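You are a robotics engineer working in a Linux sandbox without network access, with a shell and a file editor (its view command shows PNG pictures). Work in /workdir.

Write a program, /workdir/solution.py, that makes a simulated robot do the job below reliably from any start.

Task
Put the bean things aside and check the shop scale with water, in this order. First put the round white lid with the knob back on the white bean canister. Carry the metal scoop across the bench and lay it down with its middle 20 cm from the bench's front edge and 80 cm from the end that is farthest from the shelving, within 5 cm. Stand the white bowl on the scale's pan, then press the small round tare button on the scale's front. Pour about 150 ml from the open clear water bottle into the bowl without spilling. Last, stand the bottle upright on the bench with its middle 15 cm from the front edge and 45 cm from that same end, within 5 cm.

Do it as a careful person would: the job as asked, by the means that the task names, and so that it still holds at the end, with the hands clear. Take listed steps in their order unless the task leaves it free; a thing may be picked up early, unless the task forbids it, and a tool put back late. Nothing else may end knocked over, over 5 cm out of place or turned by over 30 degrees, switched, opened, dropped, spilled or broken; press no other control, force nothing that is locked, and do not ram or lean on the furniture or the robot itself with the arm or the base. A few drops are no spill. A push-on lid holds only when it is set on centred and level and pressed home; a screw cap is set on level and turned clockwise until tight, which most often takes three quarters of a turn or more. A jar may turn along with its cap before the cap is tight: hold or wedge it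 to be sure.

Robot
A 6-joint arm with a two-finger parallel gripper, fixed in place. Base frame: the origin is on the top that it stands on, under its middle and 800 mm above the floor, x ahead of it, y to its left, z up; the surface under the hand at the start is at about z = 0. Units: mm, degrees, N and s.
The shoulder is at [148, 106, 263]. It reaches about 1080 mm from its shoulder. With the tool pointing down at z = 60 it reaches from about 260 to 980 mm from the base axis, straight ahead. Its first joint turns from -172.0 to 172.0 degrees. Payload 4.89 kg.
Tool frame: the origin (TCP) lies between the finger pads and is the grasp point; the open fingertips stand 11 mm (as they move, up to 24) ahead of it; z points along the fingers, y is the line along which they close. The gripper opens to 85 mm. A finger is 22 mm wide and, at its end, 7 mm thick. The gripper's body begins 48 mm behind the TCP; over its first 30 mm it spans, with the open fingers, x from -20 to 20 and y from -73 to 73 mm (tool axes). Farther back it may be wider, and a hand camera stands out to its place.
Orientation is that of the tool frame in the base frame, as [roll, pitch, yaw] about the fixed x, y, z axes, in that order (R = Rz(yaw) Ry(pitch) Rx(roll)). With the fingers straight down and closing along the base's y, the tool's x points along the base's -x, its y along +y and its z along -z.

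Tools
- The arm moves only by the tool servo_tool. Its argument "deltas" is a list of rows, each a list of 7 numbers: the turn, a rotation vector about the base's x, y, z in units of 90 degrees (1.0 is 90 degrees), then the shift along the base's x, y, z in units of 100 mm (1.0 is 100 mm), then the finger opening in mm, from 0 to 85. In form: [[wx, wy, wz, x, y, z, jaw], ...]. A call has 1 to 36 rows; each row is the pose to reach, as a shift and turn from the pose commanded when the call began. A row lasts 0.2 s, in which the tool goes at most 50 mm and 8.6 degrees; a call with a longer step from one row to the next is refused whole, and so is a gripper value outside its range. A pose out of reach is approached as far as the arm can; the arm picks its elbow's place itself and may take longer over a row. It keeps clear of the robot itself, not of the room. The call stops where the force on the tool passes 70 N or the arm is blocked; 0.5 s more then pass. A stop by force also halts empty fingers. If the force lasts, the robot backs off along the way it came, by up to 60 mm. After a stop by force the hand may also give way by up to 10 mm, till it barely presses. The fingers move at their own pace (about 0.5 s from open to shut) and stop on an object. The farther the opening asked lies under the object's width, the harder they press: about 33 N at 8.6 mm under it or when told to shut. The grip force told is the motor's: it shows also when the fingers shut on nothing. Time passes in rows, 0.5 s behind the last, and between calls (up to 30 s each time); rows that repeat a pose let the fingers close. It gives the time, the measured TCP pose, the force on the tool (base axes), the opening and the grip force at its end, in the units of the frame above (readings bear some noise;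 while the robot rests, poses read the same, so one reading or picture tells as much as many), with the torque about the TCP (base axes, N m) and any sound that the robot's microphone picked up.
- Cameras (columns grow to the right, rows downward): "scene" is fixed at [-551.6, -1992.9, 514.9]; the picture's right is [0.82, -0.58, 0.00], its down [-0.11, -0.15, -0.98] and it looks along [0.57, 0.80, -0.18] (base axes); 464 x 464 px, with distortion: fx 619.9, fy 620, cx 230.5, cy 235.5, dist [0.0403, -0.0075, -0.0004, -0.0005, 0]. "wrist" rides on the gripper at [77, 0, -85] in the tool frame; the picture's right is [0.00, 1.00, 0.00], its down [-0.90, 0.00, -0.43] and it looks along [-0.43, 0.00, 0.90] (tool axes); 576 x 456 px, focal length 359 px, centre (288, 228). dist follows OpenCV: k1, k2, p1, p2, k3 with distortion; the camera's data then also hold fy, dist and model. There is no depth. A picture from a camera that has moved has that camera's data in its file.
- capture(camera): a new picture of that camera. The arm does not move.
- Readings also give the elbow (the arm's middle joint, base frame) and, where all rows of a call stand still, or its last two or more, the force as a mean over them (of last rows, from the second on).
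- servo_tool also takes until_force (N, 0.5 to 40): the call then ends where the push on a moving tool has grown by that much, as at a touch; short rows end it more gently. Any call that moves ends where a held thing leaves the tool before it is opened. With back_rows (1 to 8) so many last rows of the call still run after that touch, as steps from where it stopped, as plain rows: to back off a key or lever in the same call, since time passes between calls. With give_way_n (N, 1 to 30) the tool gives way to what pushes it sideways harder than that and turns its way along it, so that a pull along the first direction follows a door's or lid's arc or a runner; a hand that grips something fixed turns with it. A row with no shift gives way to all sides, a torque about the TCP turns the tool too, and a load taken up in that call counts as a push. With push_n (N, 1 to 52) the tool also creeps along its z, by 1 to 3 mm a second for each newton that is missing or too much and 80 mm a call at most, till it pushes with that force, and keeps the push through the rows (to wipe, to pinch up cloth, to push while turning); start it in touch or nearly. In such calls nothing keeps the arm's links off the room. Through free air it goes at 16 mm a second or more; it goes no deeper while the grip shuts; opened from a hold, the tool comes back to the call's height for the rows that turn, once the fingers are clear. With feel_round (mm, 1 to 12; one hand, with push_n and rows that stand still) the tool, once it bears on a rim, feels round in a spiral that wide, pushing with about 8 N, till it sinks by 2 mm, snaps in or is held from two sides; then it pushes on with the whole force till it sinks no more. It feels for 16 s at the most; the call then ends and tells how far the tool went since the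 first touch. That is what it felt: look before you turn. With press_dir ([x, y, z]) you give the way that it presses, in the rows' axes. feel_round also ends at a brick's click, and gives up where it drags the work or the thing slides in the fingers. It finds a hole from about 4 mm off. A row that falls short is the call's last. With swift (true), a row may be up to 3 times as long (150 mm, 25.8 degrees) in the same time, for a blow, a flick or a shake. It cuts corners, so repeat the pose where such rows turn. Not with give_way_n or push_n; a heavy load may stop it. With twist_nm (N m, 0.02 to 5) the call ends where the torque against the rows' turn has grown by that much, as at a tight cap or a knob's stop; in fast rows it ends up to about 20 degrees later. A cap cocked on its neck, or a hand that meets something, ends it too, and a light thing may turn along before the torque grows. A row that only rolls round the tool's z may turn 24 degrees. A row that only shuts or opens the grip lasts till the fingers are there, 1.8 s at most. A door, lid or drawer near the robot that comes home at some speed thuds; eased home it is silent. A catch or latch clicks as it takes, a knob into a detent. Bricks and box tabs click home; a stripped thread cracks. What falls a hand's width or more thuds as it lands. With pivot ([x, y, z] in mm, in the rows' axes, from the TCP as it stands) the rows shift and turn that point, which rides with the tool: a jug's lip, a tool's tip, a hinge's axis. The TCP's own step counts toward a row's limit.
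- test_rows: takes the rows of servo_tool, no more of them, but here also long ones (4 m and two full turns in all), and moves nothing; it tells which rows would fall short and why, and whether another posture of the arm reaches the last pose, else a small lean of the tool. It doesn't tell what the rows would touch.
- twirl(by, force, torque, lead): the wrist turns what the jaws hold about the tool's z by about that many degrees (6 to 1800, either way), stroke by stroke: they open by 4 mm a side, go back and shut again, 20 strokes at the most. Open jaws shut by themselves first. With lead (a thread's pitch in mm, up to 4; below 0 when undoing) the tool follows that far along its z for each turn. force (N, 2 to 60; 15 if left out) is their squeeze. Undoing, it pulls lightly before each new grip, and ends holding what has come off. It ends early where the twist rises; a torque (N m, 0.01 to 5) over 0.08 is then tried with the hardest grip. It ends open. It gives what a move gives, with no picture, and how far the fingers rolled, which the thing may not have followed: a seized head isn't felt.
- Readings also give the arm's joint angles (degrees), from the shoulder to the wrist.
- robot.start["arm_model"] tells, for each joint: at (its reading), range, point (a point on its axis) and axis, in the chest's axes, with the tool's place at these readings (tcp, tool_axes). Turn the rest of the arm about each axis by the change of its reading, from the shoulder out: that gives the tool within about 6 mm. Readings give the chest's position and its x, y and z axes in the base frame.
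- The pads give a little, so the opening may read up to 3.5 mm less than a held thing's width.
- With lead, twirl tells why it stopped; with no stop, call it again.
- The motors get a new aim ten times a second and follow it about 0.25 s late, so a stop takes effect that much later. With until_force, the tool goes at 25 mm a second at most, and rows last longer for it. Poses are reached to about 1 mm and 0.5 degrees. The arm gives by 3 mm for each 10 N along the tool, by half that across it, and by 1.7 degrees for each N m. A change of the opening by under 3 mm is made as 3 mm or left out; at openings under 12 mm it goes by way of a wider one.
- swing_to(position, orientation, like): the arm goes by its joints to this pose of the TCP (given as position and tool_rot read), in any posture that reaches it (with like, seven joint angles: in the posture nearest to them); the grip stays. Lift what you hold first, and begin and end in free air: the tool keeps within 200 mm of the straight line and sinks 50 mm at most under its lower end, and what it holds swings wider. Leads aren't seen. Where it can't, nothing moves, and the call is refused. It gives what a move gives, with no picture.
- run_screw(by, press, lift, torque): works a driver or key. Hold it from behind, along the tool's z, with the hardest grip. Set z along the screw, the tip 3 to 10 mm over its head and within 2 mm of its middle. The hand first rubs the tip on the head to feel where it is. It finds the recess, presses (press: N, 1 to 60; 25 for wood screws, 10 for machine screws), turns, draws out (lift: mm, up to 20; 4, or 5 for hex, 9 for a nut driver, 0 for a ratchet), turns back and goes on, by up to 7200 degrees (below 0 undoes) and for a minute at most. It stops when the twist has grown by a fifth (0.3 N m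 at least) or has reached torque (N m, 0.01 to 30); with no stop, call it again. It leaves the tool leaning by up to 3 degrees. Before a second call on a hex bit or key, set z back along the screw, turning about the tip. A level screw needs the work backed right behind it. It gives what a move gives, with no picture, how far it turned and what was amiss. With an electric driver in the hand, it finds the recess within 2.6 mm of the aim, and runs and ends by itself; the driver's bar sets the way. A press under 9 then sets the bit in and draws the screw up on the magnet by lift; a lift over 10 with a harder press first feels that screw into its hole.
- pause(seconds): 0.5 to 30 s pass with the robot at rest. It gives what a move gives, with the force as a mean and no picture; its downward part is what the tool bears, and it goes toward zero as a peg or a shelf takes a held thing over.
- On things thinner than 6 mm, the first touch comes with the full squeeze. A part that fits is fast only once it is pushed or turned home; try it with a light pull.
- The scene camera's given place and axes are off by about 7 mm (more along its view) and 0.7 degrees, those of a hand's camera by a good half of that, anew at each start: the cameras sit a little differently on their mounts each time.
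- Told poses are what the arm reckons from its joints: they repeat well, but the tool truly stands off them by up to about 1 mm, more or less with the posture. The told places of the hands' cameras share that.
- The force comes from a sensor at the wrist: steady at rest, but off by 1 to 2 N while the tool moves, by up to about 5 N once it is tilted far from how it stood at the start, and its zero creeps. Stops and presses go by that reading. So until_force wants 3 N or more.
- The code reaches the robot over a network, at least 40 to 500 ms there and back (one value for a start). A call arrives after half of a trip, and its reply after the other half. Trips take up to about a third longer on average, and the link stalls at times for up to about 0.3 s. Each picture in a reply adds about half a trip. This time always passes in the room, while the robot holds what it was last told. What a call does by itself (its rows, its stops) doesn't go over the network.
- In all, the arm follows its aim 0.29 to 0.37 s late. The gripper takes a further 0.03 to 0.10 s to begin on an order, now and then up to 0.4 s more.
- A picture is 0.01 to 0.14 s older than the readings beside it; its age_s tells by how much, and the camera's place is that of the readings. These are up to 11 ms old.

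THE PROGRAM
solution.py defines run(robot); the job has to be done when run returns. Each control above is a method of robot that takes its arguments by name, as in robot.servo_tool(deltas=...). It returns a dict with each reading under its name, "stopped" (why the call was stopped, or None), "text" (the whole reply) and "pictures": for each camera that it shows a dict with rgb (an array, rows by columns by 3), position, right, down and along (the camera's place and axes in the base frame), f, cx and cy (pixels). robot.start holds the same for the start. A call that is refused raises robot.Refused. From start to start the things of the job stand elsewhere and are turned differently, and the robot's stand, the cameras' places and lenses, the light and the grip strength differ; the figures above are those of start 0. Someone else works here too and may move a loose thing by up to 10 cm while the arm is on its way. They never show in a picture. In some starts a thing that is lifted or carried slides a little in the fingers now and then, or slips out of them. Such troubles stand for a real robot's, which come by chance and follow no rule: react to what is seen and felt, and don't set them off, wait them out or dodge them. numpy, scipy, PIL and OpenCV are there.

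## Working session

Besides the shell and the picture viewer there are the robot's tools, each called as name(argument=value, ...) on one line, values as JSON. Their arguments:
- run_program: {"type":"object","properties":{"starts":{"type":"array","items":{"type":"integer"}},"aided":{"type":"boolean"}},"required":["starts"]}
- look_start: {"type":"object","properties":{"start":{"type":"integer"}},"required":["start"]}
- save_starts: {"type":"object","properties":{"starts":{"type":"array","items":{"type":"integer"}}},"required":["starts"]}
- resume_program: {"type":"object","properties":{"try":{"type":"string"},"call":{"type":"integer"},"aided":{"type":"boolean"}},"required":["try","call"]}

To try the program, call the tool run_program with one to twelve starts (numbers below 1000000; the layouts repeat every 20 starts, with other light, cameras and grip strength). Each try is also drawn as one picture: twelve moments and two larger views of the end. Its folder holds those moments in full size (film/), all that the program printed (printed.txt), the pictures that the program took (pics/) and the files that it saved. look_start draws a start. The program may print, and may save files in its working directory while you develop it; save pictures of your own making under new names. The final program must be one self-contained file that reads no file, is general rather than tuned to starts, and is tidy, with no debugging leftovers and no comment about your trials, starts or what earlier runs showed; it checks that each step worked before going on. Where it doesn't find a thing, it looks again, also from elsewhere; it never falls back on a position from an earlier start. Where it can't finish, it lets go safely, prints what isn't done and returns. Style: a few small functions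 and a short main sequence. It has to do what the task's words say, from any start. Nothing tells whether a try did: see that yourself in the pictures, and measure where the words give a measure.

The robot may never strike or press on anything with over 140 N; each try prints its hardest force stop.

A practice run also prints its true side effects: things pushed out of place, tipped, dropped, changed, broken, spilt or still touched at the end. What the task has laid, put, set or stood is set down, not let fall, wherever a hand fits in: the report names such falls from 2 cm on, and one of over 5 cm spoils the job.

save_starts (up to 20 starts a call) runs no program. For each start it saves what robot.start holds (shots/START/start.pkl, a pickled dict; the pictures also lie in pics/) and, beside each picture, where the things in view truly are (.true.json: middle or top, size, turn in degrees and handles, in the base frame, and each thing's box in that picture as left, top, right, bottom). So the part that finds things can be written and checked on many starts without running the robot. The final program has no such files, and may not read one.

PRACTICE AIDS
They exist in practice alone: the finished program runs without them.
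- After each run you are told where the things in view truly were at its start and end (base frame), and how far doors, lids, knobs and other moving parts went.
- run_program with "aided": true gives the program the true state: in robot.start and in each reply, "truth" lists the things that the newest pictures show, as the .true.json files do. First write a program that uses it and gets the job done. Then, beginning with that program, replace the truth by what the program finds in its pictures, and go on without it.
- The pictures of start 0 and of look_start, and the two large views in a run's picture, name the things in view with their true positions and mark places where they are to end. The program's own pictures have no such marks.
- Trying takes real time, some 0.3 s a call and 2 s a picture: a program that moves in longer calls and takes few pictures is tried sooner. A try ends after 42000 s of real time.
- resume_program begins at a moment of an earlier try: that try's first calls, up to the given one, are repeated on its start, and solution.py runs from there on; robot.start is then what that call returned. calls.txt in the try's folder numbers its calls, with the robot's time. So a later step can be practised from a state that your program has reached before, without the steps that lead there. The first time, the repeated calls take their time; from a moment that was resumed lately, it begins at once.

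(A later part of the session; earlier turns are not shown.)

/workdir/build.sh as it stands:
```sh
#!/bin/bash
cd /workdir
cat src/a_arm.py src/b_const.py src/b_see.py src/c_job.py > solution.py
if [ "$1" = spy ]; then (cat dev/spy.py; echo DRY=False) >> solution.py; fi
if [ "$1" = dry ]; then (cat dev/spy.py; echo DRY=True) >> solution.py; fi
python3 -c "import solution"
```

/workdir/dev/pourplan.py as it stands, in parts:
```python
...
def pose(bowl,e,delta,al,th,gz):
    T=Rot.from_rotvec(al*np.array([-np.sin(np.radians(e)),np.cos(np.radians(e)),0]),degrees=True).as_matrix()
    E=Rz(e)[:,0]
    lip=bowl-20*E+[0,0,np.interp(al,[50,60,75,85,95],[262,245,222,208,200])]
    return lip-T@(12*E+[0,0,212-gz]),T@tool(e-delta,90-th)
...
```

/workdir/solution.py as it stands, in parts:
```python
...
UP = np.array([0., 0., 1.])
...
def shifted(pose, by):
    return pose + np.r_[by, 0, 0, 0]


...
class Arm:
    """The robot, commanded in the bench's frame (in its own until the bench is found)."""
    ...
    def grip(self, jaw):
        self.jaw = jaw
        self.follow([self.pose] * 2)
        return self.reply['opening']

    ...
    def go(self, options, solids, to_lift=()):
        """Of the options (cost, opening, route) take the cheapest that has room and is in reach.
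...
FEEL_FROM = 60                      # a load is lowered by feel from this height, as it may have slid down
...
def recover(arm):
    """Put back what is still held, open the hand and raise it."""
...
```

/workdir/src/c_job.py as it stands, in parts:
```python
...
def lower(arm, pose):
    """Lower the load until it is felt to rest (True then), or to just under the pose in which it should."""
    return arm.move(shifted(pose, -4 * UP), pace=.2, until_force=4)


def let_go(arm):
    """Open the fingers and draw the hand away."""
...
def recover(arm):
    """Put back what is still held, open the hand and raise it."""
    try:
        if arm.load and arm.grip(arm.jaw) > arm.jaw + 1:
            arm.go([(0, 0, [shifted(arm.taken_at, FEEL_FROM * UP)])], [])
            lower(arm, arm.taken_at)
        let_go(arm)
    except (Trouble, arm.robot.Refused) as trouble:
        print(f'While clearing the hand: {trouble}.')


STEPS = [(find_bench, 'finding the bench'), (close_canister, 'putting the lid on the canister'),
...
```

View /workdir/runs/042_start27493/film.png

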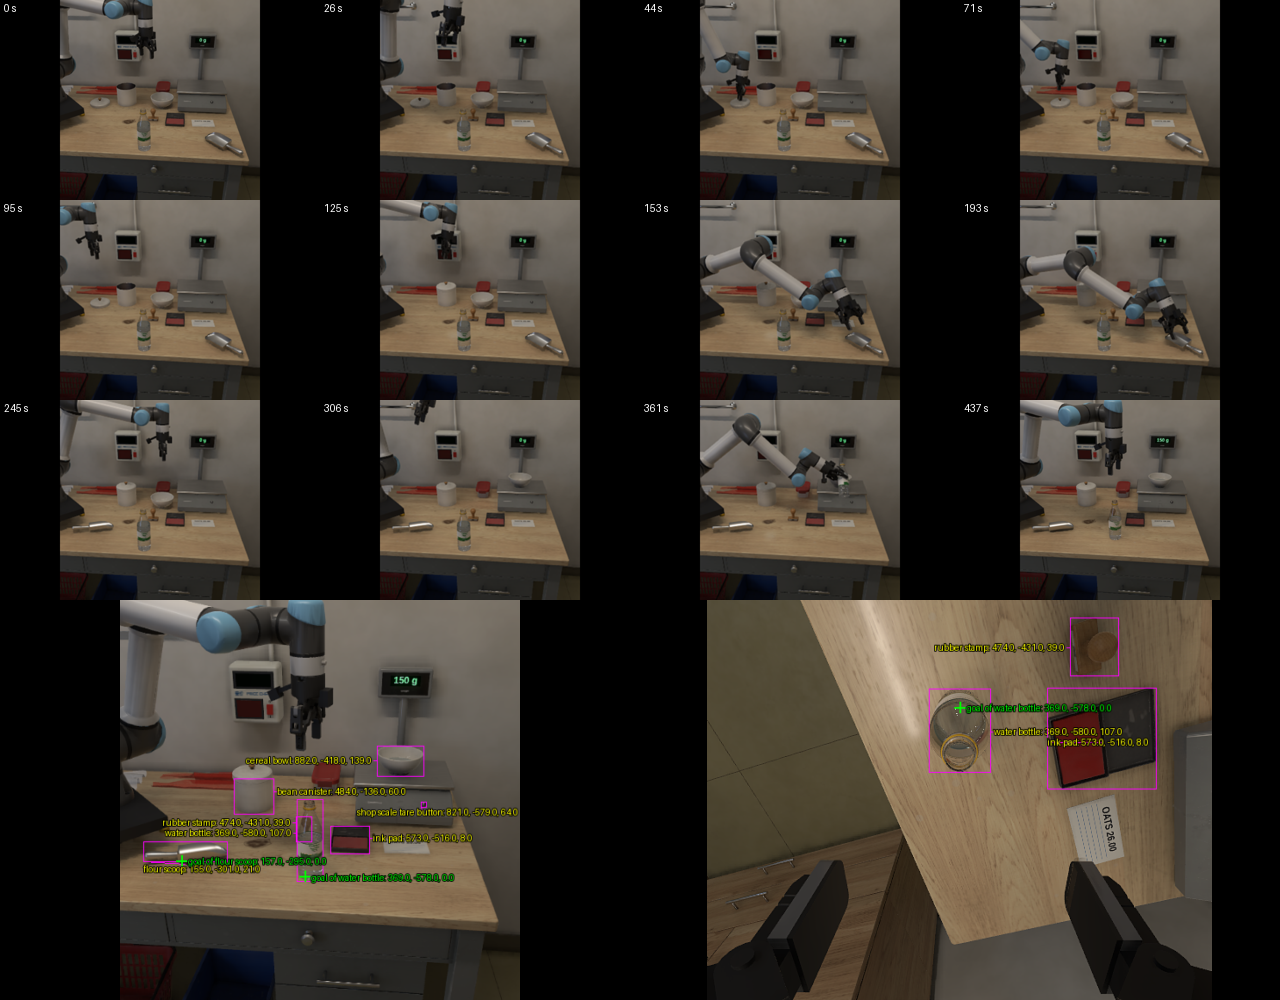

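```bash
cd /workdir && ls runs/042_start27493/pics | head -40; python - <<'E'
from PIL import Image
import glob
fs=[sorted(glob.glob(d+'/film/11_*'))[0] for d in sorted(glob.glob('runs/042_*'))]
ims=[Image.open(f).convert('RGB') for f in fs]
print([f.split('/')[1] for f in fs],[i.size for i in ims])
W=Image.new('RGB',(4*464,3*464))
for k,i in enumerate(ims): W.paste(i.resize((464,464)),(k%4*464,k//4*464))
W.save('dev/ends042.png')
fs=sorted(glob.glob('runs/042_start27493/pics/*wrist*.png'))[8:20]
print(fs)
W=Image.new('RGB',(4*384,3*304))
for k,f in enumerate(fs): W.paste(Image.open(f).resize((384,304)),(k%4*384,k//4*304))
W.save('dev/lid27493.png')
E
```

```text
000_scene.json
000_scene.png
000_wrist.json
000_wrist.png
003_wrist.json
003_wrist.png
007_wrist.json
007_wrist.png
010_wrist.json
010_wrist.png
014_wrist.json
014_wrist.png
018_wrist.json
018_wrist.png
022_wrist.json
022_wrist.png
026_wrist.json
026_wrist.png
029_wrist.json
029_wrist.png
033_wrist.json
033_wrist.png
035_wrist.json
035_wrist.png
037_wrist.json
037_wrist.png
045_wrist.json
045_wrist.png
048_wrist.json
048_wrist.png
052_wrist.json
052_wrist.png
056_wrist.json
056_wrist.png
060_wrist.json
060_wrist.png
062_wrist.json
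062_wrist.png
071_wrist.json
071_wrist.png
['042_start12656', '042_start20580', '042_start27493', '042_start31762', '042_start40375', '042_start47209', '042_start56018', '042_start61832', '042_start68946', '042_start74259', '042_start83997', '042_start95114'] [(640, 400), (640, 400), (640, 400), (640, 400), (640, 400), (640, 400), (640, 400), (640, 400), (640, 400), (640, 400), (640, 400), (640, 400)]
['runs/042_start27493/pics/029_wrist.png', 'runs/042_start27493/pics/033_wrist.png', 'runs/042_start27493/pics/035_wrist.png', 'runs/042_start27493/pics/037_wrist.png', 'runs/042_start27493/pics/045_wrist.png', 'runs/042_start27493/pics/048_wrist.png', 'runs/042_start27493/pics/052_wrist.png', 'runs/042_start27493/pics/056_wrist.png', 'runs/042_start27493/pics/060_wrist.png', 'runs/042_start27493/pics/062_wrist.png', 'runs/042_start27493/pics/071_wrist.png', 'runs/042_start27493/pics/074_wrist.png']
```

View /workdir/dev/ends042.png

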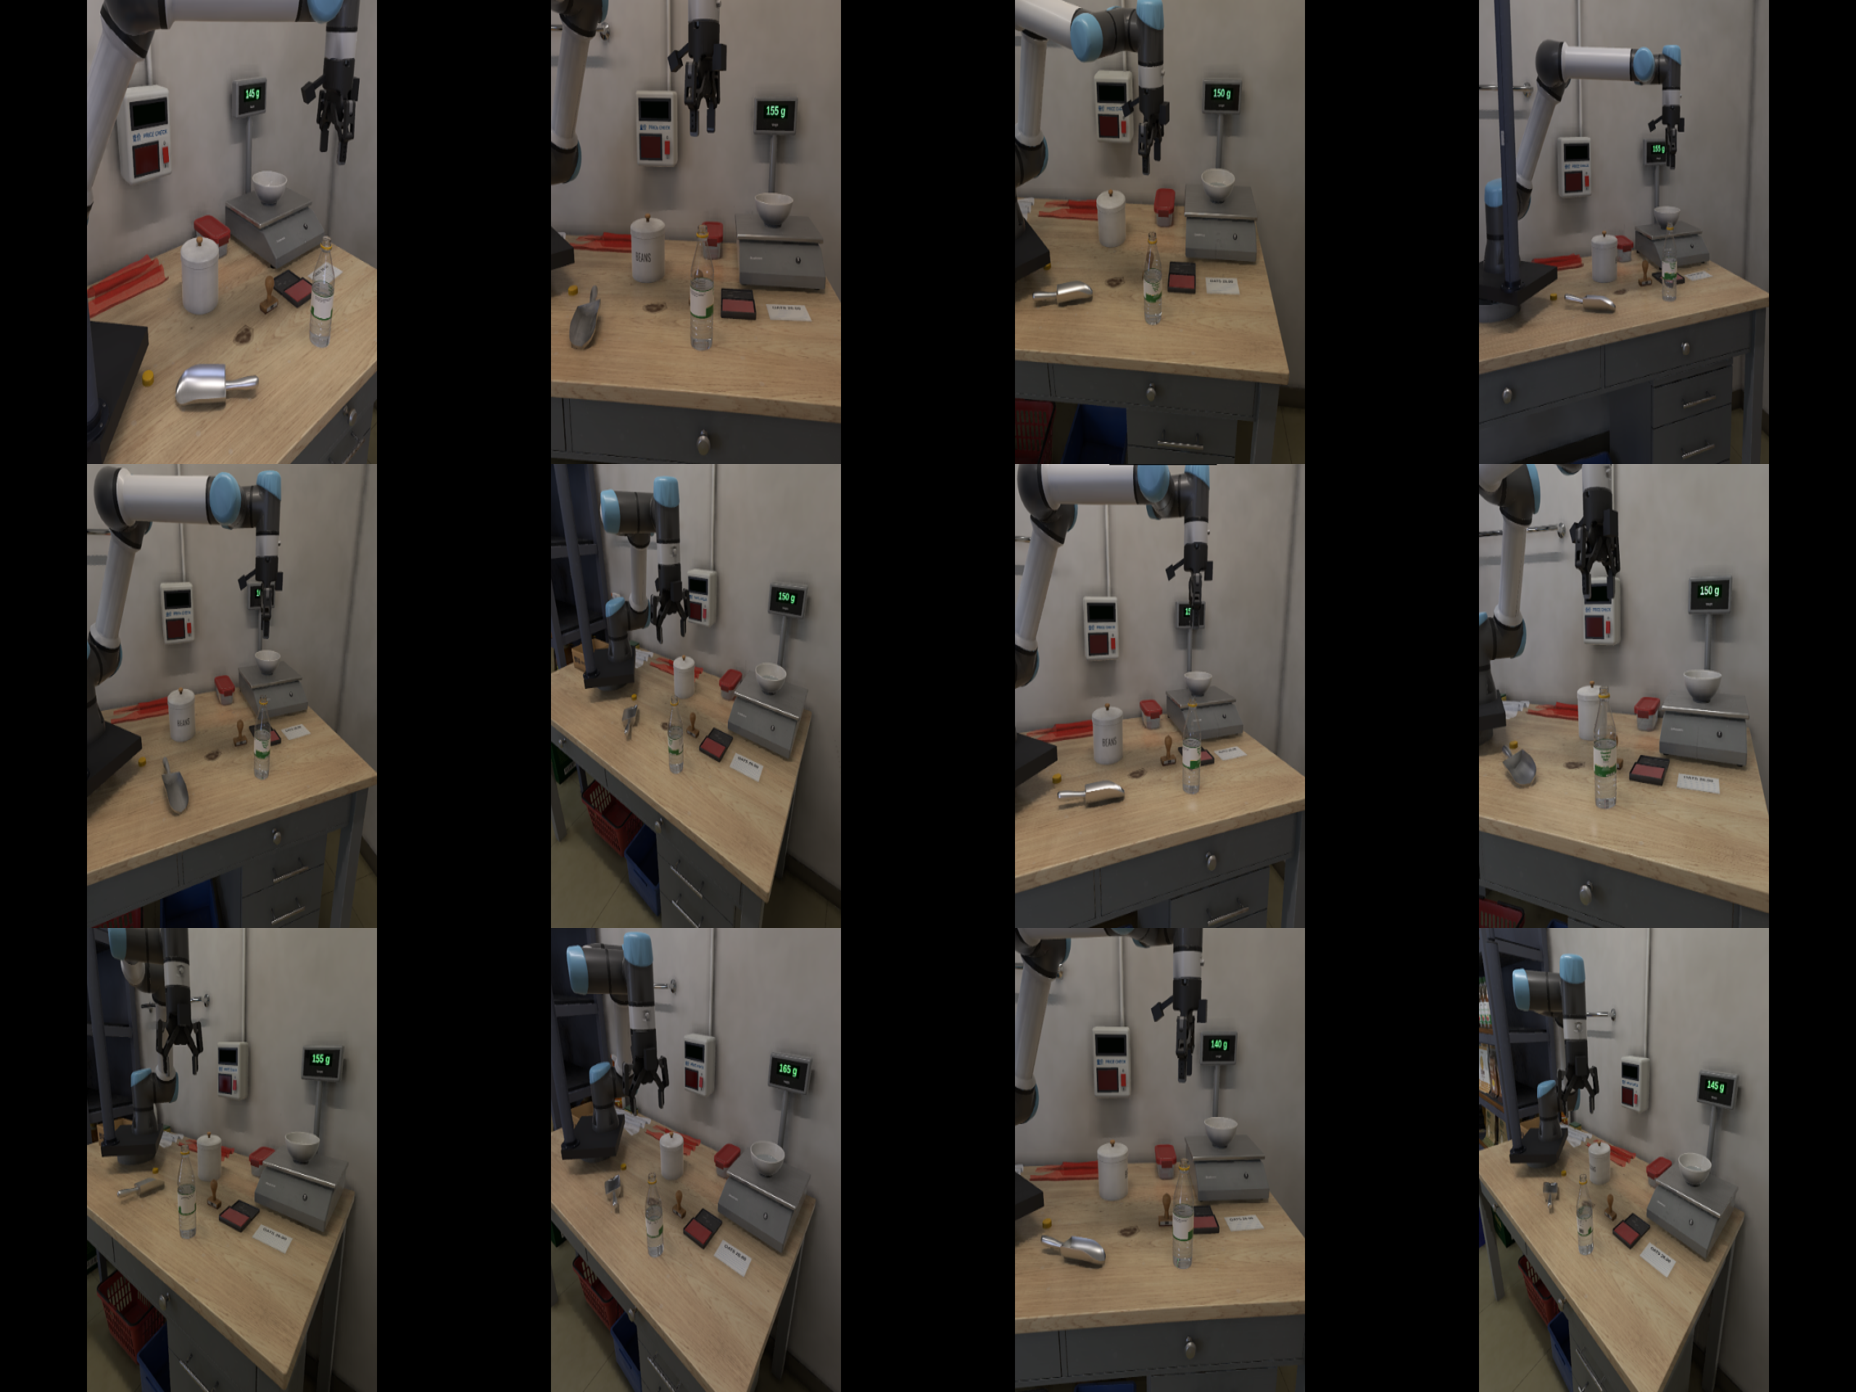

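View /workdir/dev/lid27493.png

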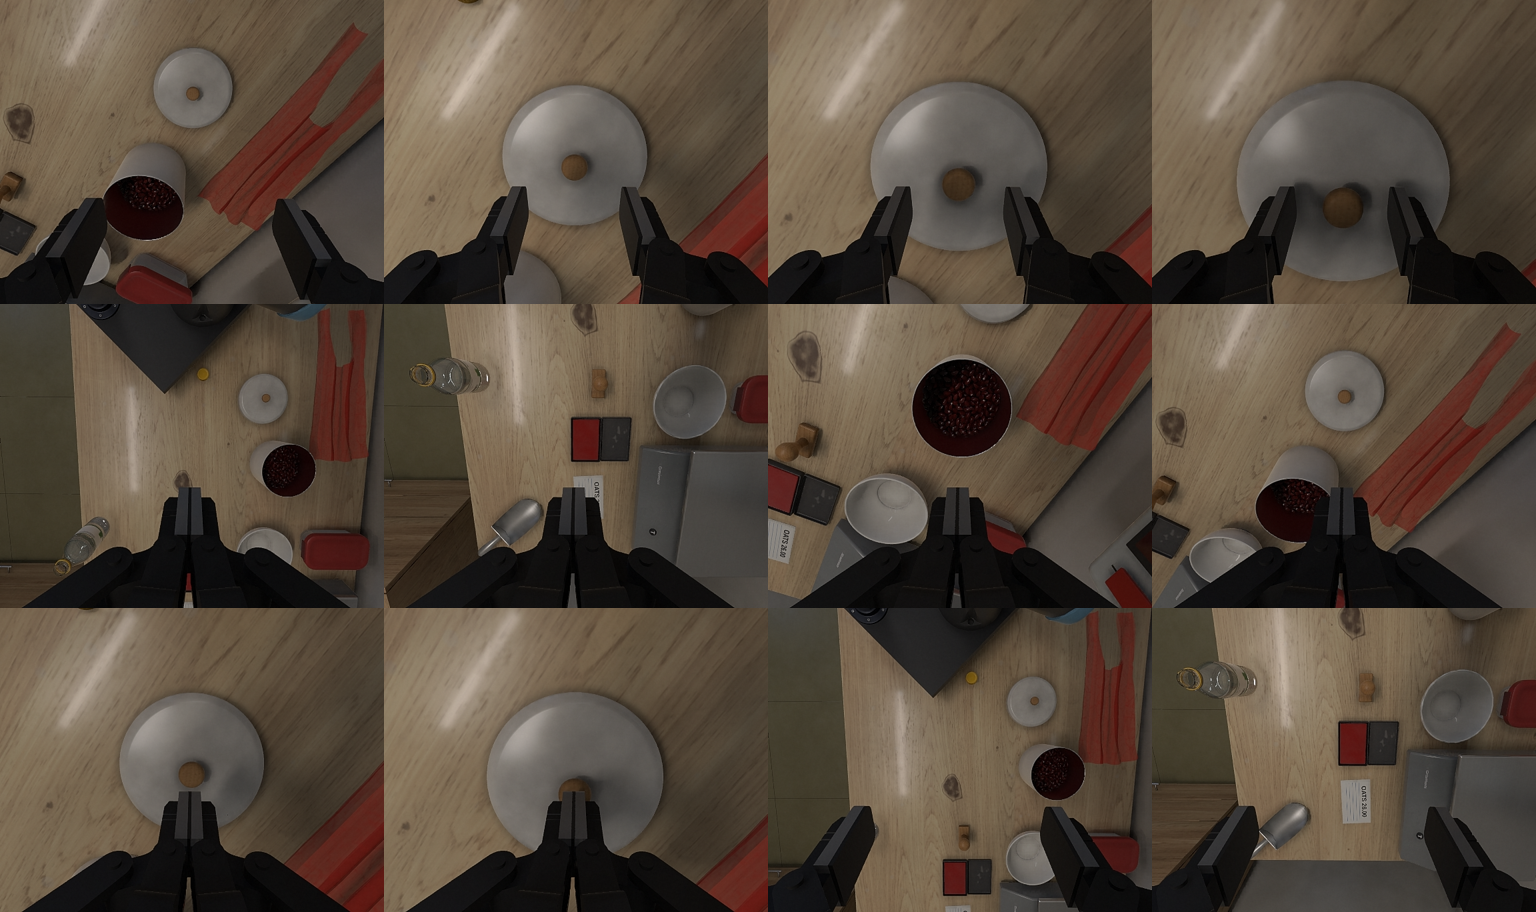

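```bash
cd /workdir && python - <<'E'
import sys
sys.path.insert(0,'dev'); from sub import sub
sub('src/c_job.py',('''    try:
        if arm.load and arm.grip(arm.jaw) > arm.jaw + 1:
            arm.go([(0, 0, [shifted(arm.taken_at, FEEL_FROM * UP)])], [])
            lower(arm, arm.taken_at)
        let_go(arm)
    except (Trouble, arm.robot.Refused) as trouble:
        print(f'While clearing the hand: {trouble}.')
''','''    for _ in range(3):
        try:
            if arm.load and arm.grip(arm.jaw) > arm.jaw + 1:
                arm.go([(0, 0, [shifted(arm.taken_at, FEEL_FROM * UP)])], [])
                lower(arm, arm.taken_at)
            return let_go(arm)
        except (Trouble, arm.robot.Refused) as trouble:
            print(f'While clearing the hand: {trouble}.')
'''))
E
./build.sh final && diff dev/final_v2.py solution.py; cp solution.py dev/final_v3.py
```

```text
983,989c983,990
<     try:
<         if arm.load and arm.grip(arm.jaw) > arm.jaw + 1:
<             arm.go([(0, 0, [shifted(arm.taken_at, FEEL_FROM * UP)])], [])
<             lower(arm, arm.taken_at)
<         let_go(arm)
<     except (Trouble, arm.robot.Refused) as trouble:
<         print(f'While clearing the hand: {trouble}.')
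---
>     for _ in range(3):
>         try:
>             if arm.load and arm.grip(arm.jaw) > arm.jaw + 1:
>                 arm.go([(0, 0, [shifted(arm.taken_at, FEEL_FROM * UP)])], [])
>                 lower(arm, arm.taken_at)
>             return let_go(arm)
>         except (Trouble, arm.robot.Refused) as trouble:
>             print(f'While clearing the hand: {trouble}.')
```

run_program(starts=[27493])

```text
start 27493: the program ran to its end; ended at 415 s after 214 calls; force stops 0; side effects: none; picture: runs/043_start27493/film.png
truly, at the start (base frame, mm): bean canister middle [484.0, -136.0, 60.0], turned 97.0 degrees; flour scoop middle [573.0, -861.0, 21.0], turned -92.0 degrees; packing bench top top [302.0, -150.0, 0.0], turned -45.0 degrees; cereal bowl middle [632.0, -327.0, 34.0], turned -44.0 degrees; shop scale pan top [894.0, -421.0, 105.0], turned -45.0 degrees; shop scale tare button middle [821.0, -579.0, 64.0], slid to -0.0 (shut 0.0, open 2.0); water bottle middle [269.0, -619.0, 107.0], turned -29.0 degrees; rubber stamp middle [474.0, -431.0, 39.0], turned -45.0 degrees; price checker switch middle [630.0, -39.0, 284.0], turned to -7.0 degrees (shut -7.0, open 7.0); ink pad middle [573.0, -516.0, 8.0], turned -45.0 degrees
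truly, at the end (base frame, mm): bean canister middle [484.0, -136.0, 60.0], turned 97.0 degrees; flour scoop middle [157.0, -299.0, 21.0], turned 153.0 degrees; packing bench top top [302.0, -150.0, 0.0], turned -45.0 degrees; cereal bowl middle [882.0, -417.0, 139.0], turned 4.0 degrees; shop scale tare button middle [821.0, -579.0, 64.0], slid to -0.0 (shut 0.0, open 2.0); water bottle middle [373.0, -586.0, 107.0], turned -17.0 degrees; rubber stamp middle [474.0, -431.0, 39.0], turned -45.0 degrees; ink pad middle [573.0, -516.0, 8.0], turned -45.0 degrees
truly, parts that move: shop scale tare button slides from 0 (shut) to 2 (open) mm: -0 at the start, -0 to 1.7 on the way, -0 at the end; price checker switch turns from -7 (shut) to 7 (open) degrees: -7 at the start, -7 to -7 on the way, -7 at the end; left packing bench drawer slides from 0 (shut) to 620 (open) mm: 0 at the start, 0 to 0 on the way, 0 at the end; right packing bench drawer slides from 0 (shut) to 620 (open) mm: 0 at the start, 0 to 0 on the way, 0 at the end
While carrying the scoop across: the scoop seems to have moved.
The scale shows 160 g.
```

```bash
cd /workdir && cmp solution.py dev/final_v3.py && ls runs | tail -4 && python - <<'E'
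import solution as S
class Stub:
    class Refused(Exception): pass
    start=dict(position=[450,-100,70],tool_rot=[-180,0,180],opening=20,stopped=None)
    calls=[]
    def servo_tool(self,deltas,**k):
        self.calls.append((len(deltas),deltas[-1][6]))
        stop='the held thing left the tool' if len(self.calls)==1 else None
        return dict(self.start,opening=deltas[-1][6],stopped=stop)
r=Stub(); a=S.Arm(r); a.jaw,a.open_jaw,a.load,a.taken_at=0,50,[(0,0,0,10)],a.pose
S.recover(a); print(r.calls,a.load,a.jaw,a.pose.round())
E
```

```text
042_start74259
042_start83997
042_start95114
043_start27493
While clearing the hand: the held thing left the tool.
[(2, 0), (2, 0), (2, 50), (14, 50)] [] 50 [ 450. -100.  330.   -0.    0.    0.]
```

run_program(starts=[58301,92743,16484,77025,39867,64108,85690,23951,46713,10335,99177,52898])

```text
start 58301: the program ran to its end; ended at 414 s after 194 calls; force stops 0; side effects: none; picture: runs/044_start58301/film.png
truly, at the start (base frame, mm): bean canister middle [371.0, -250.0, 60.0], turned -45.0 degrees; flour scoop middle [499.0, -880.0, 21.0], turned -29.0 degrees; packing bench top top [267.0, -256.0, 0.0], turned -45.0 degrees; cereal bowl middle [516.0, -366.0, 34.0], turned 13.0 degrees; shop scale pan top [859.0, -526.0, 105.0], turned -45.0 degrees; shop scale tare button middle [786.0, -685.0, 64.0], slid to -0.0 (shut 0.0, open 2.0); water bottle middle [220.0, -544.0, 107.0], turned -149.0 degrees; price checker switch middle [595.0, -144.0, 284.0], turned to -7.0 degrees (shut -7.0, open 7.0); plastic bag middle [432.0, 7.0, 12.0], its own corners [[510.0, -166.0, 20.0], [614.0, -46.0, 24.0], [315.0, 189.0, 11.0], [232.0, 103.0, 18.0]], 68% lying open; lid middle [299.0, -143.0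, 22.0], turned -45.0 degrees
truly, at the end (base frame, mm): bean canister middle [371.0, -250.0, 60.0], turned -45.0 degrees; flour scoop middle [118.0, -399.0, 21.0], turned -95.0 degrees; packing bench top top [267.0, -256.0, 0.0], turned -45.0 degrees; cereal bowl middle [845.0, -524.0, 139.0], turned -3.0 degrees; shop scale tare button middle [786.0, -685.0, 64.0], slid to -0.0 (shut 0.0, open 2.0); water bottle middle [332.0, -687.0, 107.0], turned -15.0 degrees; rubber stamp middle [439.0, -537.0, 39.0], turned -45.0 degrees; ink pad middle [537.0, -622.0, 8.0], turned -45.0 degrees
truly, parts that move: shop scale tare button slides from 0 (shut) to 2 (open) mm: -0 at the start, -0 to 1 on the way, -0 at the end; price checker switch turns from -7 (shut) to 7 (open) degrees: -7 at the start, -7 to -7 on the way, -7 at the end; left packing bench drawer slides from 0 (shut) to 620 (open) mm: 0 at the start, 0 to 0 on the way, 0 at the end; right packing bench drawer slides from 0 (shut) to 620 (open) mm: 0 at the start, 0 to 0 on the way, 0 at the end; top steel chest drawer slides from 0 (shut) to 455 (open) mm: 0 at the start, 0 to 0 on the way, 0 at the end
While carrying the scoop across: the scoop seems to have moved.
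The scale shows 150 g.

start 92743: the program ran to its end; ended at 418 s after 210 calls; force stops 0; side effects: none; picture: runs/044_start92743/film.png
truly, at the start (base frame, mm): bean canister middle [494.0, 142.0, 60.0], turned 55.0 degrees; flour scoop middle [742.0, -209.0, 21.0], turned 17.0 degrees; packing bench top top [370.0, 57.0, 0.0], turned 0.0 degrees; cereal bowl middle [710.0, 180.0, 34.0], turned 0.0 degrees; shop scale pan top [980.0, 285.0, 105.0], turned 0.0 degrees; shop scale tare button middle [1040.0, 121.0, 64.0], slid to -0.0 (shut 0.0, open 2.0); water bottle middle [542.0, -305.0, 107.0], turned -12.0 degrees; price checker switch middle [523.0, 369.0, 284.0], turned to -7.0 degrees (shut -7.0, open 7.0); lid middle [313.0, 160.0, 22.0], turned 0.0 degrees; rubber stamp middle [690.0, -20.0, 39.0], turned 0.0 degrees; lid middle [250.0, 0.0, 7.0], turned 0.0 degrees
truly, at the end (base frame, mm): bean canister middle [494.0, 142.0, 60.0], turned 55.0 degrees; flour scoop middle [368.0, -151.0, 21.0], turned -27.0 degrees; packing bench top top [370.0, 57.0, 0.0], turned 0.0 degrees; cereal bowl middle [966.0, 276.0, 139.0], turned 5.0 degrees; shop scale tare button middle [1040.0, 121.0, 64.0], slid to -0.0 (shut 0.0, open 2.0); water bottle middle [716.0, -201.0, 107.0], turned 29.0 degrees; rubber stamp middle [690.0, -20.0, 39.0], turned 0.0 degrees; ink pad middle [820.0, -10.0, 8.0], turned 0.0 degrees
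truly, parts that move: shop scale tare button slides from 0 (shut) to 2 (open) mm: -0 at the start, -0 to 1.7 on the way, -0 at the end; price checker switch turns from -7 (shut) to 7 (open) degrees: -7 at the start, -7 to -7 on the way, -7 at the end; right packing bench drawer slides from 0 (shut) to 620 (open) mm: 0 at the start, 0 to 0 on the way, 0 at the end; top steel chest drawer slides from 0 (shut) to 455 (open) mm: 0 at the start, 0 to 0 on the way, 0 at the end
While pouring the water and standing the bottle down: the bottle has slid in the fingers.
The scale shows 165 g.

start 16484: the program ran to its end; ended at 355 s after 190 calls; force stops 0; side effects: none; picture: runs/044_start16484/film.png
truly, at the start (base frame, mm): bean canister middle [494.0, 124.0, 60.0], turned 5.0 degrees; flour scoop middle [863.0, -165.0, 21.0], turned -180.0 degrees; packing bench top top [370.0, 58.0, 0.0], turned 0.0 degrees; cereal bowl middle [660.0, 157.0, 34.0], turned -92.0 degrees; shop scale pan top [980.0, 285.0, 105.0], turned 0.0 degrees; shop scale tare button middle [1040.0, 121.0, 64.0], slid to -0.0 (shut 0.0, open 2.0); water bottle middle [599.0, -209.0, 107.0], turned 41.0 degrees; price checker switch middle [523.0, 369.0, 284.0], turned to -7.0 degrees (shut -7.0, open 7.0); lid middle [720.0, 360.0, 59.0], turned 90.0 degrees; rubber stamp middle [690.0, -20.0, 39.0], turned 0.0 degrees; food box middle [720.0, 360.0, 30.0], turned 90.0 degrees; lid middle [313.0, 160.0, 22.0], turned 0.0 degrees
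truly, at the end (base frame, mm): bean canister middle [494.0, 124.0, 60.0], turned 5.0 degrees; flour scoop middle [369.0, -149.0, 21.0], turned 154.0 degrees; packing bench top top [370.0, 58.0, 0.0], turned 0.0 degrees; cereal bowl middle [969.0, 279.0, 139.0], turned -8.0 degrees; shop scale tare button middle [1040.0, 121.0, 64.0], slid to -0.0 (shut 0.0, open 2.0); water bottle middle [719.0, -195.0, 107.0], turned 79.0 degrees; rubber stamp middle [690.0, -20.0, 39.0], turned 0.0 degrees; ink pad middle [820.0, -10.0, 8.0], turned 0.0 degrees
truly, parts that move: shop scale tare button slides from 0 (shut) to 2 (open) mm: -0 at the start, -0 to 1.1 on the way, -0 at the end; price checker switch turns from -7 (shut) to 7 (open) degrees: -7 at the start, -7 to -7 on the way, -7 at the end; left packing bench drawer slides from 0 (shut) to 620 (open) mm: 0 at the start, 0 to 0 on the way, 0 at the end; right packing bench drawer slides from 0 (shut) to 620 (open) mm: 0 at the start, 0 to 0 on the way, 0 at the end; top steel chest drawer slides from 0 (shut) to 455 (open) mm: 0 at the start, 0 to 0 on the way, 0 at the end
While standing the bowl on the scale: stopped in row 6: the held thing left the tool; the commanded pose is now the measured one.
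The scale shows 160 g.

start 77025: the program ran to its end; ended at 395 s after 222 calls; force stops 0; side effects: none; picture: runs/044_start77025/film.png
truly, at the start (base frame, mm): bean canister middle [382.0, -278.0, 60.0], turned 36.0 degrees; flour scoop middle [437.0, -913.0, 21.0], turned 103.0 degrees; packing bench top top [267.0, -256.0, 0.0], turned -45.0 degrees; cereal bowl middle [592.0, -423.0, 34.0], turned -55.0 degrees; shop scale pan top [859.0, -526.0, 105.0], turned -45.0 degrees; shop scale tare button middle [786.0, -685.0, 64.0], slid to -0.0 (shut 0.0, open 2.0); water bottle middle [343.0, -415.0, 107.0], turned -43.0 degrees; lid middle [142.0, -212.0, 7.0], turned -45.0 degrees; rubber stamp middle [439.0, -537.0, 39.0], turned -45.0 degrees
truly, at the end (base frame, mm): bean canister middle [382.0, -279.0, 60.0], turned 35.0 degrees; flour scoop middle [119.0, -408.0, 21.0], turned 77.0 degrees; packing bench top top [267.0, -256.0, 0.0], turned -45.0 degrees; cereal bowl middle [841.0, -521.0, 139.0], turned -6.0 degrees; shop scale pan top [859.0, -526.0, 105.0], turned -45.0 degrees; shop scale tare button middle [786.0, -685.0, 64.0], slid to -0.0 (shut 0.0, open 2.0); water bottle middle [325.0, -688.0, 107.0], turned -145.0 degrees; rubber stamp middle [439.0, -537.0, 39.0], turned -45.0 degrees; ink pad middle [537.0, -622.0, 8.0], turned -45.0 degrees
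truly, parts that move: shop scale tare button slides from 0 (shut) to 2 (open) mm: -0 at the start, -0 to 1.5 on the way, -0 at the end; price checker switch turns from -7 (shut) to 7 (open) degrees: -7 at the start, -7 to -7 on the way, -7 at the end; left packing bench drawer slides from 0 (shut) to 620 (open) mm: 0 at the start, 0 to 0 on the way, 0 at the end; right packing bench drawer slides from 0 (shut) to 620 (open) mm: 0 at the start, 0 to 0 on the way, 0 at the end; top steel chest drawer slides from 0 (shut) to 455 (open) mm: 0 at the start, 0 to 0 on the way, 0 at the end
While carrying the scoop across: the scoop seems to have moved.
While carrying the scoop across: the scoop seems to have moved.
The scale shows 155 g.

start 39867: the program ran to its end; ended at 381 s after 190 calls; force stops 0; side effects: none; picture: runs/044_start39867/film.png
truly, at the start (base frame, mm): bean canister middle [480.0, 57.0, 60.0], turned 158.0 degrees; flour scoop middle [937.0, -219.0, 21.0], turned 48.0 degrees; packing bench top top [370.0, 57.0, 0.0], turned 0.0 degrees; cereal bowl middle [710.0, 180.0, 34.0], turned 0.0 degrees; shop scale pan top [980.0, 285.0, 105.0], turned 0.0 degrees; shop scale tare button middle [1040.0, 121.0, 64.0], slid to -0.0 (shut 0.0, open 2.0); water bottle middle [648.0, 49.0, 107.0], turned -108.0 degrees; rubber stamp middle [690.0, -20.0, 39.0], turned 0.0 degrees; price checker switch middle [523.0, 369.0, 284.0], turned to -7.0 degrees (shut -7.0, open 7.0); ink pad middle [820.0, -10.0, 8.0], turned 0.0 degrees
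truly, at the end (base frame, mm): bean canister middle [479.0, 57.0, 60.0], turned 158.0 degrees; flour scoop middle [366.0, -148.0, 21.0], turned -25.0 degrees; packing bench top top [370.0, 57.0, 0.0], turned 0.0 degrees; cereal bowl middle [968.0, 293.0, 139.0], turned 35.0 degrees; water bottle middle [716.0, -202.0, 107.0], turned -7.0 degrees; rubber stamp middle [690.0, -20.0, 39.0], turned 0.0 degrees; ink pad middle [820.0, -10.0, 8.0], turned 0.0 degrees; lid middle [479.0, 57.0, 128.0], turned -25.0 degrees
truly, parts that move: shop scale tare button slides from 0 (shut) to 2 (open) mm: -0 at the start, -0 to 1.6 on the way, -0 at the end; price checker switch turns from -7 (shut) to 7 (open) degrees: -7 at the start, -7 to -7 on the way, -7 at the end; left packing bench drawer slides from 0 (shut) to 620 (open) mm: 0 at the start, 0 to 0 on the way, 0 at the end; right packing bench drawer slides from 0 (shut) to 620 (open) mm: 0 at the start, 0 to 0 on the way, 0 at the end; top steel chest drawer slides from 0 (shut) to 455 (open) mm: 0 at the start, 0 to 0 on the way, 0 at the end
While standing the bowl on the scale: stopped in row 6: the held thing left the tool; the commanded pose is now the measured one.
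The scale shows 150 g.

start 64108: the program ran to its end; ended at 307 s after 170 calls; force stops 0; side effects: none; picture: runs/044_start64108/film.png
truly, at the start (base frame, mm): bean canister middle [490.0, 127.0, 60.0], turned 105.0 degrees; flour scoop middle [845.0, -228.0, 21.0], turned -65.0 degrees; packing bench top top [370.0, 57.0, 0.0], turned 0.0 degrees; cereal bowl middle [663.0, 162.0, 34.0], turned 4.0 degrees; shop scale pan top [980.0, 285.0, 105.0], turned 0.0 degrees; shop scale tare button middle [1040.0, 121.0, 64.0], slid to -0.0 (shut 0.0, open 2.0); water bottle middle [365.0, 10.0, 107.0], turned 180.0 degrees; price checker switch middle [523.0, 369.0, 284.0], turned to -7.0 degrees (shut -7.0, open 7.0); plastic bag middle [301.0, 361.0, 12.0], its own corners [[478.0, 293.0, 20.0], [467.0, 452.0, 24.0], [89.0, 407.0, 11.0], [92.0, 287.0, 18.0]], 68% lying open; lid middle [313.0, 160.0, 22.0], turned 0.0 degrees
truly, at the end (base frame, mm): bean canister middle [489.0, 127.0, 60.0], turned 105.0 degrees; flour scoop middle [367.0, -143.0, 21.0], turned -25.0 degrees; packing bench top top [370.0, 57.0, 0.0], turned 0.0 degrees; cereal bowl middle [967.0, 279.0, 139.0], turned -38.0 degrees; shop scale tare button middle [1040.0, 121.0, 64.0], slid to -0.0 (shut 0.0, open 2.0); water bottle middle [716.0, -200.0, 107.0], turned 101.0 degrees; rubber stamp middle [690.0, -20.0, 39.0], turned 0.0 degrees; ink pad middle [820.0, -10.0, 8.0], turned 0.0 degrees
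truly, parts that move: shop scale tare button slides from 0 (shut) to 2 (open) mm: -0 at the start, -0 to 1.5 on the way, -0 at the end; price checker switch turns from -7 (shut) to 7 (open) degrees: -7 at the start, -7 to -7 on the way, -7 at the end; left packing bench drawer slides from 0 (shut) to 620 (open) mm: 0 at the start, 0 to 0 on the way, 0 at the end; right packing bench drawer slides from 0 (shut) to 620 (open) mm: 0 at the start, 0 to 0 on the way, 0 at the end; top steel chest drawer slides from 0 (shut) to 455 (open) mm: 0 at the start, 0 to 0 on the way, 0 at the end
The scale shows 150 g.

start 85690: the program ran to its end; ended at 304 s after 166 calls; force stops 0; side effects: none; picture: runs/044_start85690/film.png
truly, at the start (base frame, mm): bean canister middle [180.0, 371.0, 60.0], turned 45.0 degrees; flour scoop middle [783.0, 510.0, 21.0], turned -47.0 degrees; packing bench top top [186.0, 267.0, 0.0], turned 45.0 degrees; cereal bowl middle [303.0, 544.0, 34.0], turned -147.0 degrees; shop scale pan top [456.0, 859.0, 105.0], turned 45.0 degrees; shop scale tare button middle [614.0, 786.0, 64.0], slid to -0.0 (shut 0.0, open 2.0); water bottle middle [415.0, 315.0, 107.0], turned 33.0 degrees; rubber stamp middle [467.0, 438.0, 39.0], turned 45.0 degrees
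truly, at the end (base frame, mm): bean canister middle [180.0, 371.0, 60.0], turned 44.0 degrees; flour scoop middle [329.0, 121.0, 21.0], turned 23.0 degrees; packing bench top top [186.0, 267.0, 0.0], turned 45.0 degrees; cereal bowl middle [452.0, 844.0, 139.0], turned -146.0 degrees; shop scale tare button middle [614.0, 786.0, 64.0], slid to -0.0 (shut 0.0, open 2.0); water bottle middle [628.0, 338.0, 107.0], turned -45.0 degrees; rubber stamp middle [467.0, 438.0, 39.0], turned 45.0 degrees; ink pad middle [552.0, 537.0, 8.0], turned 45.0 degrees
truly, parts that move: shop scale tare button slides from 0 (shut) to 2 (open) mm: -0 at the start, -0 to 1.5 on the way, -0 at the end; price checker switch turns from -7 (shut) to 7 (open) degrees: -7 at the start, -7 to -7 on the way, -7 at the end; left packing bench drawer slides from 0 (shut) to 620 (open) mm: 0 at the start, 0 to 0 on the way, 0 at the end; right packing bench drawer slides from 0 (shut) to 620 (open) mm: 0 at the start, 0 to 0 on the way, 0 at the end; top steel chest drawer slides from 0 (shut) to 455 (open) mm: 0 at the start, 0 to 0 on the way, 0 at the end
The scale shows 145 g.

start 23951: the program ran to its end; ended at 329 s after 165 calls; force stops 0; side effects: none; picture: runs/044_start23951/film.png
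truly, at the start (base frame, mm): bean canister middle [529.0, 146.0, 60.0], turned 44.0 degrees; flour scoop middle [786.0, -223.0, 21.0], turned 12.0 degrees; packing bench top top [370.0, 58.0, 0.0], turned 0.0 degrees; cereal bowl middle [710.0, 180.0, 34.0], turned 0.0 degrees; shop scale pan top [980.0, 285.0, 105.0], turned 0.0 degrees; shop scale tare button middle [1040.0, 121.0, 64.0], slid to -0.0 (shut 0.0, open 2.0); water bottle middle [573.0, -254.0, 107.0], turned -47.0 degrees; price checker switch middle [523.0, 369.0, 284.0], turned to -7.0 degrees (shut -7.0, open 7.0); lid middle [313.0, 160.0, 22.0], turned 0.0 degrees; plastic bag middle [301.0, 361.0, 12.0], its own corners [[478.0, 293.0, 20.0], [467.0, 452.0, 24.0], [89.0, 407.0, 11.0], [92.0, 287.0, 18.0]], 68% lying open; lid middle [250.0, 0.0, 7.0], turned 0.0 degrees; lid middle [720.0, 360.0, 59.0], turned 90.0 degrees
truly, at the end (base frame, mm): bean canister middle [529.0, 146.0, 60.0], turned 44.0 degrees; flour scoop middle [370.0, -146.0, 21.0], turned -26.0 degrees; packing bench top top [370.0, 58.0, 0.0], turned 0.0 degrees; cereal bowl middle [968.0, 277.0, 139.0], turned -13.0 degrees; shop scale tare button middle [1040.0, 121.0, 64.0], slid to -0.0 (shut 0.0, open 2.0); water bottle middle [719.0, -201.0, 107.0], turned 6.0 degrees; rubber stamp middle [690.0, -20.0, 39.0], turned 0.0 degrees; ink pad middle [820.0, -10.0, 8.0], turned 0.0 degrees
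truly, parts that move: shop scale tare button slides from 0 (shut) to 2 (open) mm: -0 at the start, -0 to 1.4 on the way, -0 at the end; price checker switch turns from -7 (shut) to 7 (open) degrees: -7 at the start, -7 to -7 on the way, -7 at the end; right packing bench drawer slides from 0 (shut) to 620 (open) mm: 0 at the start, 0 to 0 on the way, 0 at the end; top steel chest drawer slides from 0 (shut) to 455 (open) mm: 0 at the start, 0 to 0 on the way, 0 at the end
The scale shows 155 g.

start 46713: the program ran to its end; ended at 375 s after 181 calls; force stops 0; side effects: none; picture: runs/044_start46713/film.png
truly, at the start (base frame, mm): bean canister middle [484.0, -136.0, 60.0], turned 97.0 degrees; flour scoop middle [573.0, -861.0, 21.0], turned -92.0 degrees; packing bench top top [302.0, -150.0, 0.0], turned -45.0 degrees; cereal bowl middle [632.0, -327.0, 34.0], turned -44.0 degrees; shop scale pan top [894.0, -421.0, 105.0], turned -45.0 degrees; shop scale tare button middle [821.0, -579.0, 64.0], slid to -0.0 (shut 0.0, open 2.0); water bottle middle [269.0, -619.0, 107.0], turned -29.0 degrees; rubber stamp middle [474.0, -431.0, 39.0], turned -45.0 degrees
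truly, at the end (base frame, mm): bean canister middle [484.0, -136.0, 60.0], turned 97.0 degrees; flour scoop middle [171.0, -308.0, 21.0], turned -175.0 degrees; packing bench top top [302.0, -150.0, 0.0], turned -45.0 degrees; cereal bowl middle [884.0, -415.0, 139.0], turned 3.0 degrees; shop scale tare button middle [821.0, -579.0, 64.0], slid to -0.0 (shut 0.0, open 2.0); water bottle middle [370.0, -579.0, 107.0], turned -18.0 degrees; rubber stamp middle [474.0, -431.0, 39.0], turned -45.0 degrees; ink pad middle [573.0, -516.0, 8.0], turned -45.0 degrees
truly, parts that move: shop scale tare button slides from 0 (shut) to 2 (open) mm: -0 at the start, -0 to 1.8 on the way, -0 at the end; price checker switch turns from -7 (shut) to 7 (open) degrees: -7 at the start, -7 to -7 on the way, -7 at the end; left packing bench drawer slides from 0 (shut) to 620 (open) mm: 0 at the start, 0 to 0 on the way, 0 at the end; right packing bench drawer slides from 0 (shut) to 620 (open) mm: 0 at the start, 0 to 0 on the way, 0 at the end; top steel chest drawer slides from 0 (shut) to 455 (open) mm: 0 at the start, 0 to 0 on the way, 0 at the end
While carrying the scoop across: the scoop seems to have moved.
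The scale shows 145 g.

start 10335: the program ran to its end; ended at 319 s after 176 calls; force stops 0; side effects: none; picture: runs/044_start10335/film.png
truly, at the start (base frame, mm): bean canister middle [406.0, -215.0, 60.0], turned -45.0 degrees; flour scoop middle [462.0, -901.0, 21.0], turned 137.0 degrees; packing bench top top [302.0, -221.0, 0.0], turned -45.0 degrees; cereal bowl middle [539.0, -331.0, 34.0], turned -34.0 degrees; shop scale pan top [895.0, -491.0, 105.0], turned -45.0 degrees; water bottle middle [188.0, -631.0, 107.0], turned -73.0 degrees; price checker switch middle [630.0, -109.0, 284.0], turned to -7.0 degrees (shut -7.0, open 7.0); lid middle [334.0, -108.0, 22.0], turned -45.0 degrees; lid middle [177.0, -177.0, 7.0], turned -45.0 degrees; plastic bag middle [468.0, 43.0, 12.0], its own corners [[545.0, -131.0, 20.0], [650.0, -10.0, 24.0], [351.0, 225.0, 11.0], [267.0, 138.0, 18.0]], 68% lying open; rubber stamp middle [474.0, -502.0, 39.0], turned -45.0 degrees
truly, at the end (base frame, mm): bean canister middle [406.0, -215.0, 60.0], turned -45.0 degrees; flour scoop middle [144.0, -367.0, 21.0], turned 57.0 degrees; packing bench top top [302.0, -221.0, 0.0], turned -45.0 degrees; cereal bowl middle [877.0, -487.0, 139.0], turned -58.0 degrees; water bottle middle [361.0, -649.0, 107.0], turned -47.0 degrees; rubber stamp middle [474.0, -502.0, 39.0], turned -45.0 degrees; ink pad middle [573.0, -587.0, 8.0], turned -45.0 degrees
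truly, parts that move: price checker switch turns from -7 (shut) to 7 (open) degrees: -7 at the start, -7 to -7 on the way, -7 at the end; shop scale tare button slides from 0 (shut) to 2 (open) mm: -0 at the start, -0 to 1.1 on the way, -0 at the end; left packing bench drawer slides from 0 (shut) to 620 (open) mm: 0 at the start, 0 to 0 on the way, 0 at the end; right packing bench drawer slides from 0 (shut) to 620 (open) mm: 0 at the start, 0 to 0 on the way, 0 at the end; top steel chest drawer slides from 0 (shut) to 455 (open) mm: 0 at the start, 0 to 0 on the way, 0 at the end
The scale shows 155 g.

start 99177: the program ran to its end; ended at 307 s after 162 calls; force stops 0; side effects: none; picture: runs/044_start99177/film.png
truly, at the start (base frame, mm): bean canister middle [478.0, -198.0, 60.0], turned 38.0 degrees; flour scoop middle [482.0, -830.0, 21.0], turned 174.0 degrees; packing bench top top [302.0, -221.0, 0.0], turned -45.0 degrees; cereal bowl middle [629.0, -375.0, 34.0], turned -45.0 degrees; shop scale pan top [894.0, -491.0, 105.0], turned -45.0 degrees; shop scale tare button middle [821.0, -650.0, 64.0], slid to -0.0 (shut 0.0, open 2.0); water bottle middle [344.0, -500.0, 107.0], turned 125.0 degrees; lid middle [177.0, -177.0, 7.0], turned -45.0 degrees; rubber stamp middle [474.0, -502.0, 39.0], turned -45.0 degrees; lid middle [334.0, -108.0, 22.0], turned -45.0 degrees
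truly, at the end (base frame, mm): bean canister middle [478.0, -198.0, 60.0], turned 38.0 degrees; flour scoop middle [149.0, -377.0, 21.0], turned 58.0 degrees; packing bench top top [302.0, -221.0, 0.0], turned -45.0 degrees; cereal bowl middle [878.0, -490.0, 139.0], turned -41.0 degrees; shop scale tare button middle [821.0, -650.0, 64.0], slid to -0.0 (shut 0.0, open 2.0); water bottle middle [369.0, -656.0, 107.0], turned 43.0 degrees; rubber stamp middle [474.0, -502.0, 39.0], turned -45.0 degrees; ink pad middle [573.0, -587.0, 8.0], turned -45.0 degrees
truly, parts that move: shop scale tare button slides from 0 (shut) to 2 (open) mm: -0 at the start, -0 to 1.6 on the way, -0 at the end; price checker switch turns from -7 (shut) to 7 (open) degrees: -7 at the start, -7 to -7 on the way, -7 at the end; left packing bench drawer slides from 0 (shut) to 620 (open) mm: 0 at the start, 0 to 0 on the way, 0 at the end; right packing bench drawer slides from 0 (shut) to 620 (open) mm: 0 at the start, 0 to 0 on the way, 0 at the end; top steel chest drawer slides from 0 (shut) to 455 (open) mm: 0 at the start, 0 to 0 on the way, 0 at the end
The scale shows 145 g.

start 52898: the program ran to its end; ended at 340 s after 172 calls; force stops 0; side effects: none; picture: runs/044_start52898/film.png
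truly, at the start (base frame, mm): bean canister middle [396.0, -249.0, 60.0], turned -46.0 degrees; flour scoop middle [467.0, -858.0, 21.0], turned 110.0 degrees; packing bench top top [302.0, -221.0, 0.0], turned -45.0 degrees; cereal bowl middle [563.0, -349.0, 34.0], turned -33.0 degrees; shop scale pan top [895.0, -491.0, 105.0], turned -45.0 degrees; water bottle middle [260.0, -580.0, 107.0], turned 90.0 degrees; price checker switch middle [630.0, -109.0, 284.0], turned to -7.0 degrees (shut -7.0, open 7.0); lid middle [334.0, -108.0, 22.0], turned -45.0 degrees
truly, at the end (base frame, mm): bean canister middle [396.0, -249.0, 60.0], turned -46.0 degrees; flour scoop middle [142.0, -367.0, 21.0], turned 59.0 degrees; packing bench top top [302.0, -221.0, 0.0], turned -45.0 degrees; cereal bowl middle [878.0, -486.0, 139.0], turned -41.0 degrees; water bottle middle [361.0, -651.0, 107.0], turned -12.0 degrees; rubber stamp middle [474.0, -502.0, 39.0], turned -45.0 degrees; ink pad middle [573.0, -587.0, 8.0], turned -45.0 degrees
truly, parts that move: price checker switch turns from -7 (shut) to 7 (open) degrees: -7 at the start, -7 to -7 on the way, -7 at the end; shop scale tare button slides from 0 (shut) to 2 (open) mm: -0 at the start, -0 to 1.1 on the way, -0 at the end; left packing bench drawer slides from 0 (shut) to 620 (open) mm: 0 at the start, 0 to 0 on the way, 0 at the end; right packing bench drawer slides from 0 (shut) to 620 (open) mm: 0 at the start, 0 to 0 on the way, 0 at the end; top steel chest drawer slides from 0 (shut) to 455 (open) mm: 0 at the start, 0 to 0 on the way, 0 at the end
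The scale shows 150 g.
```

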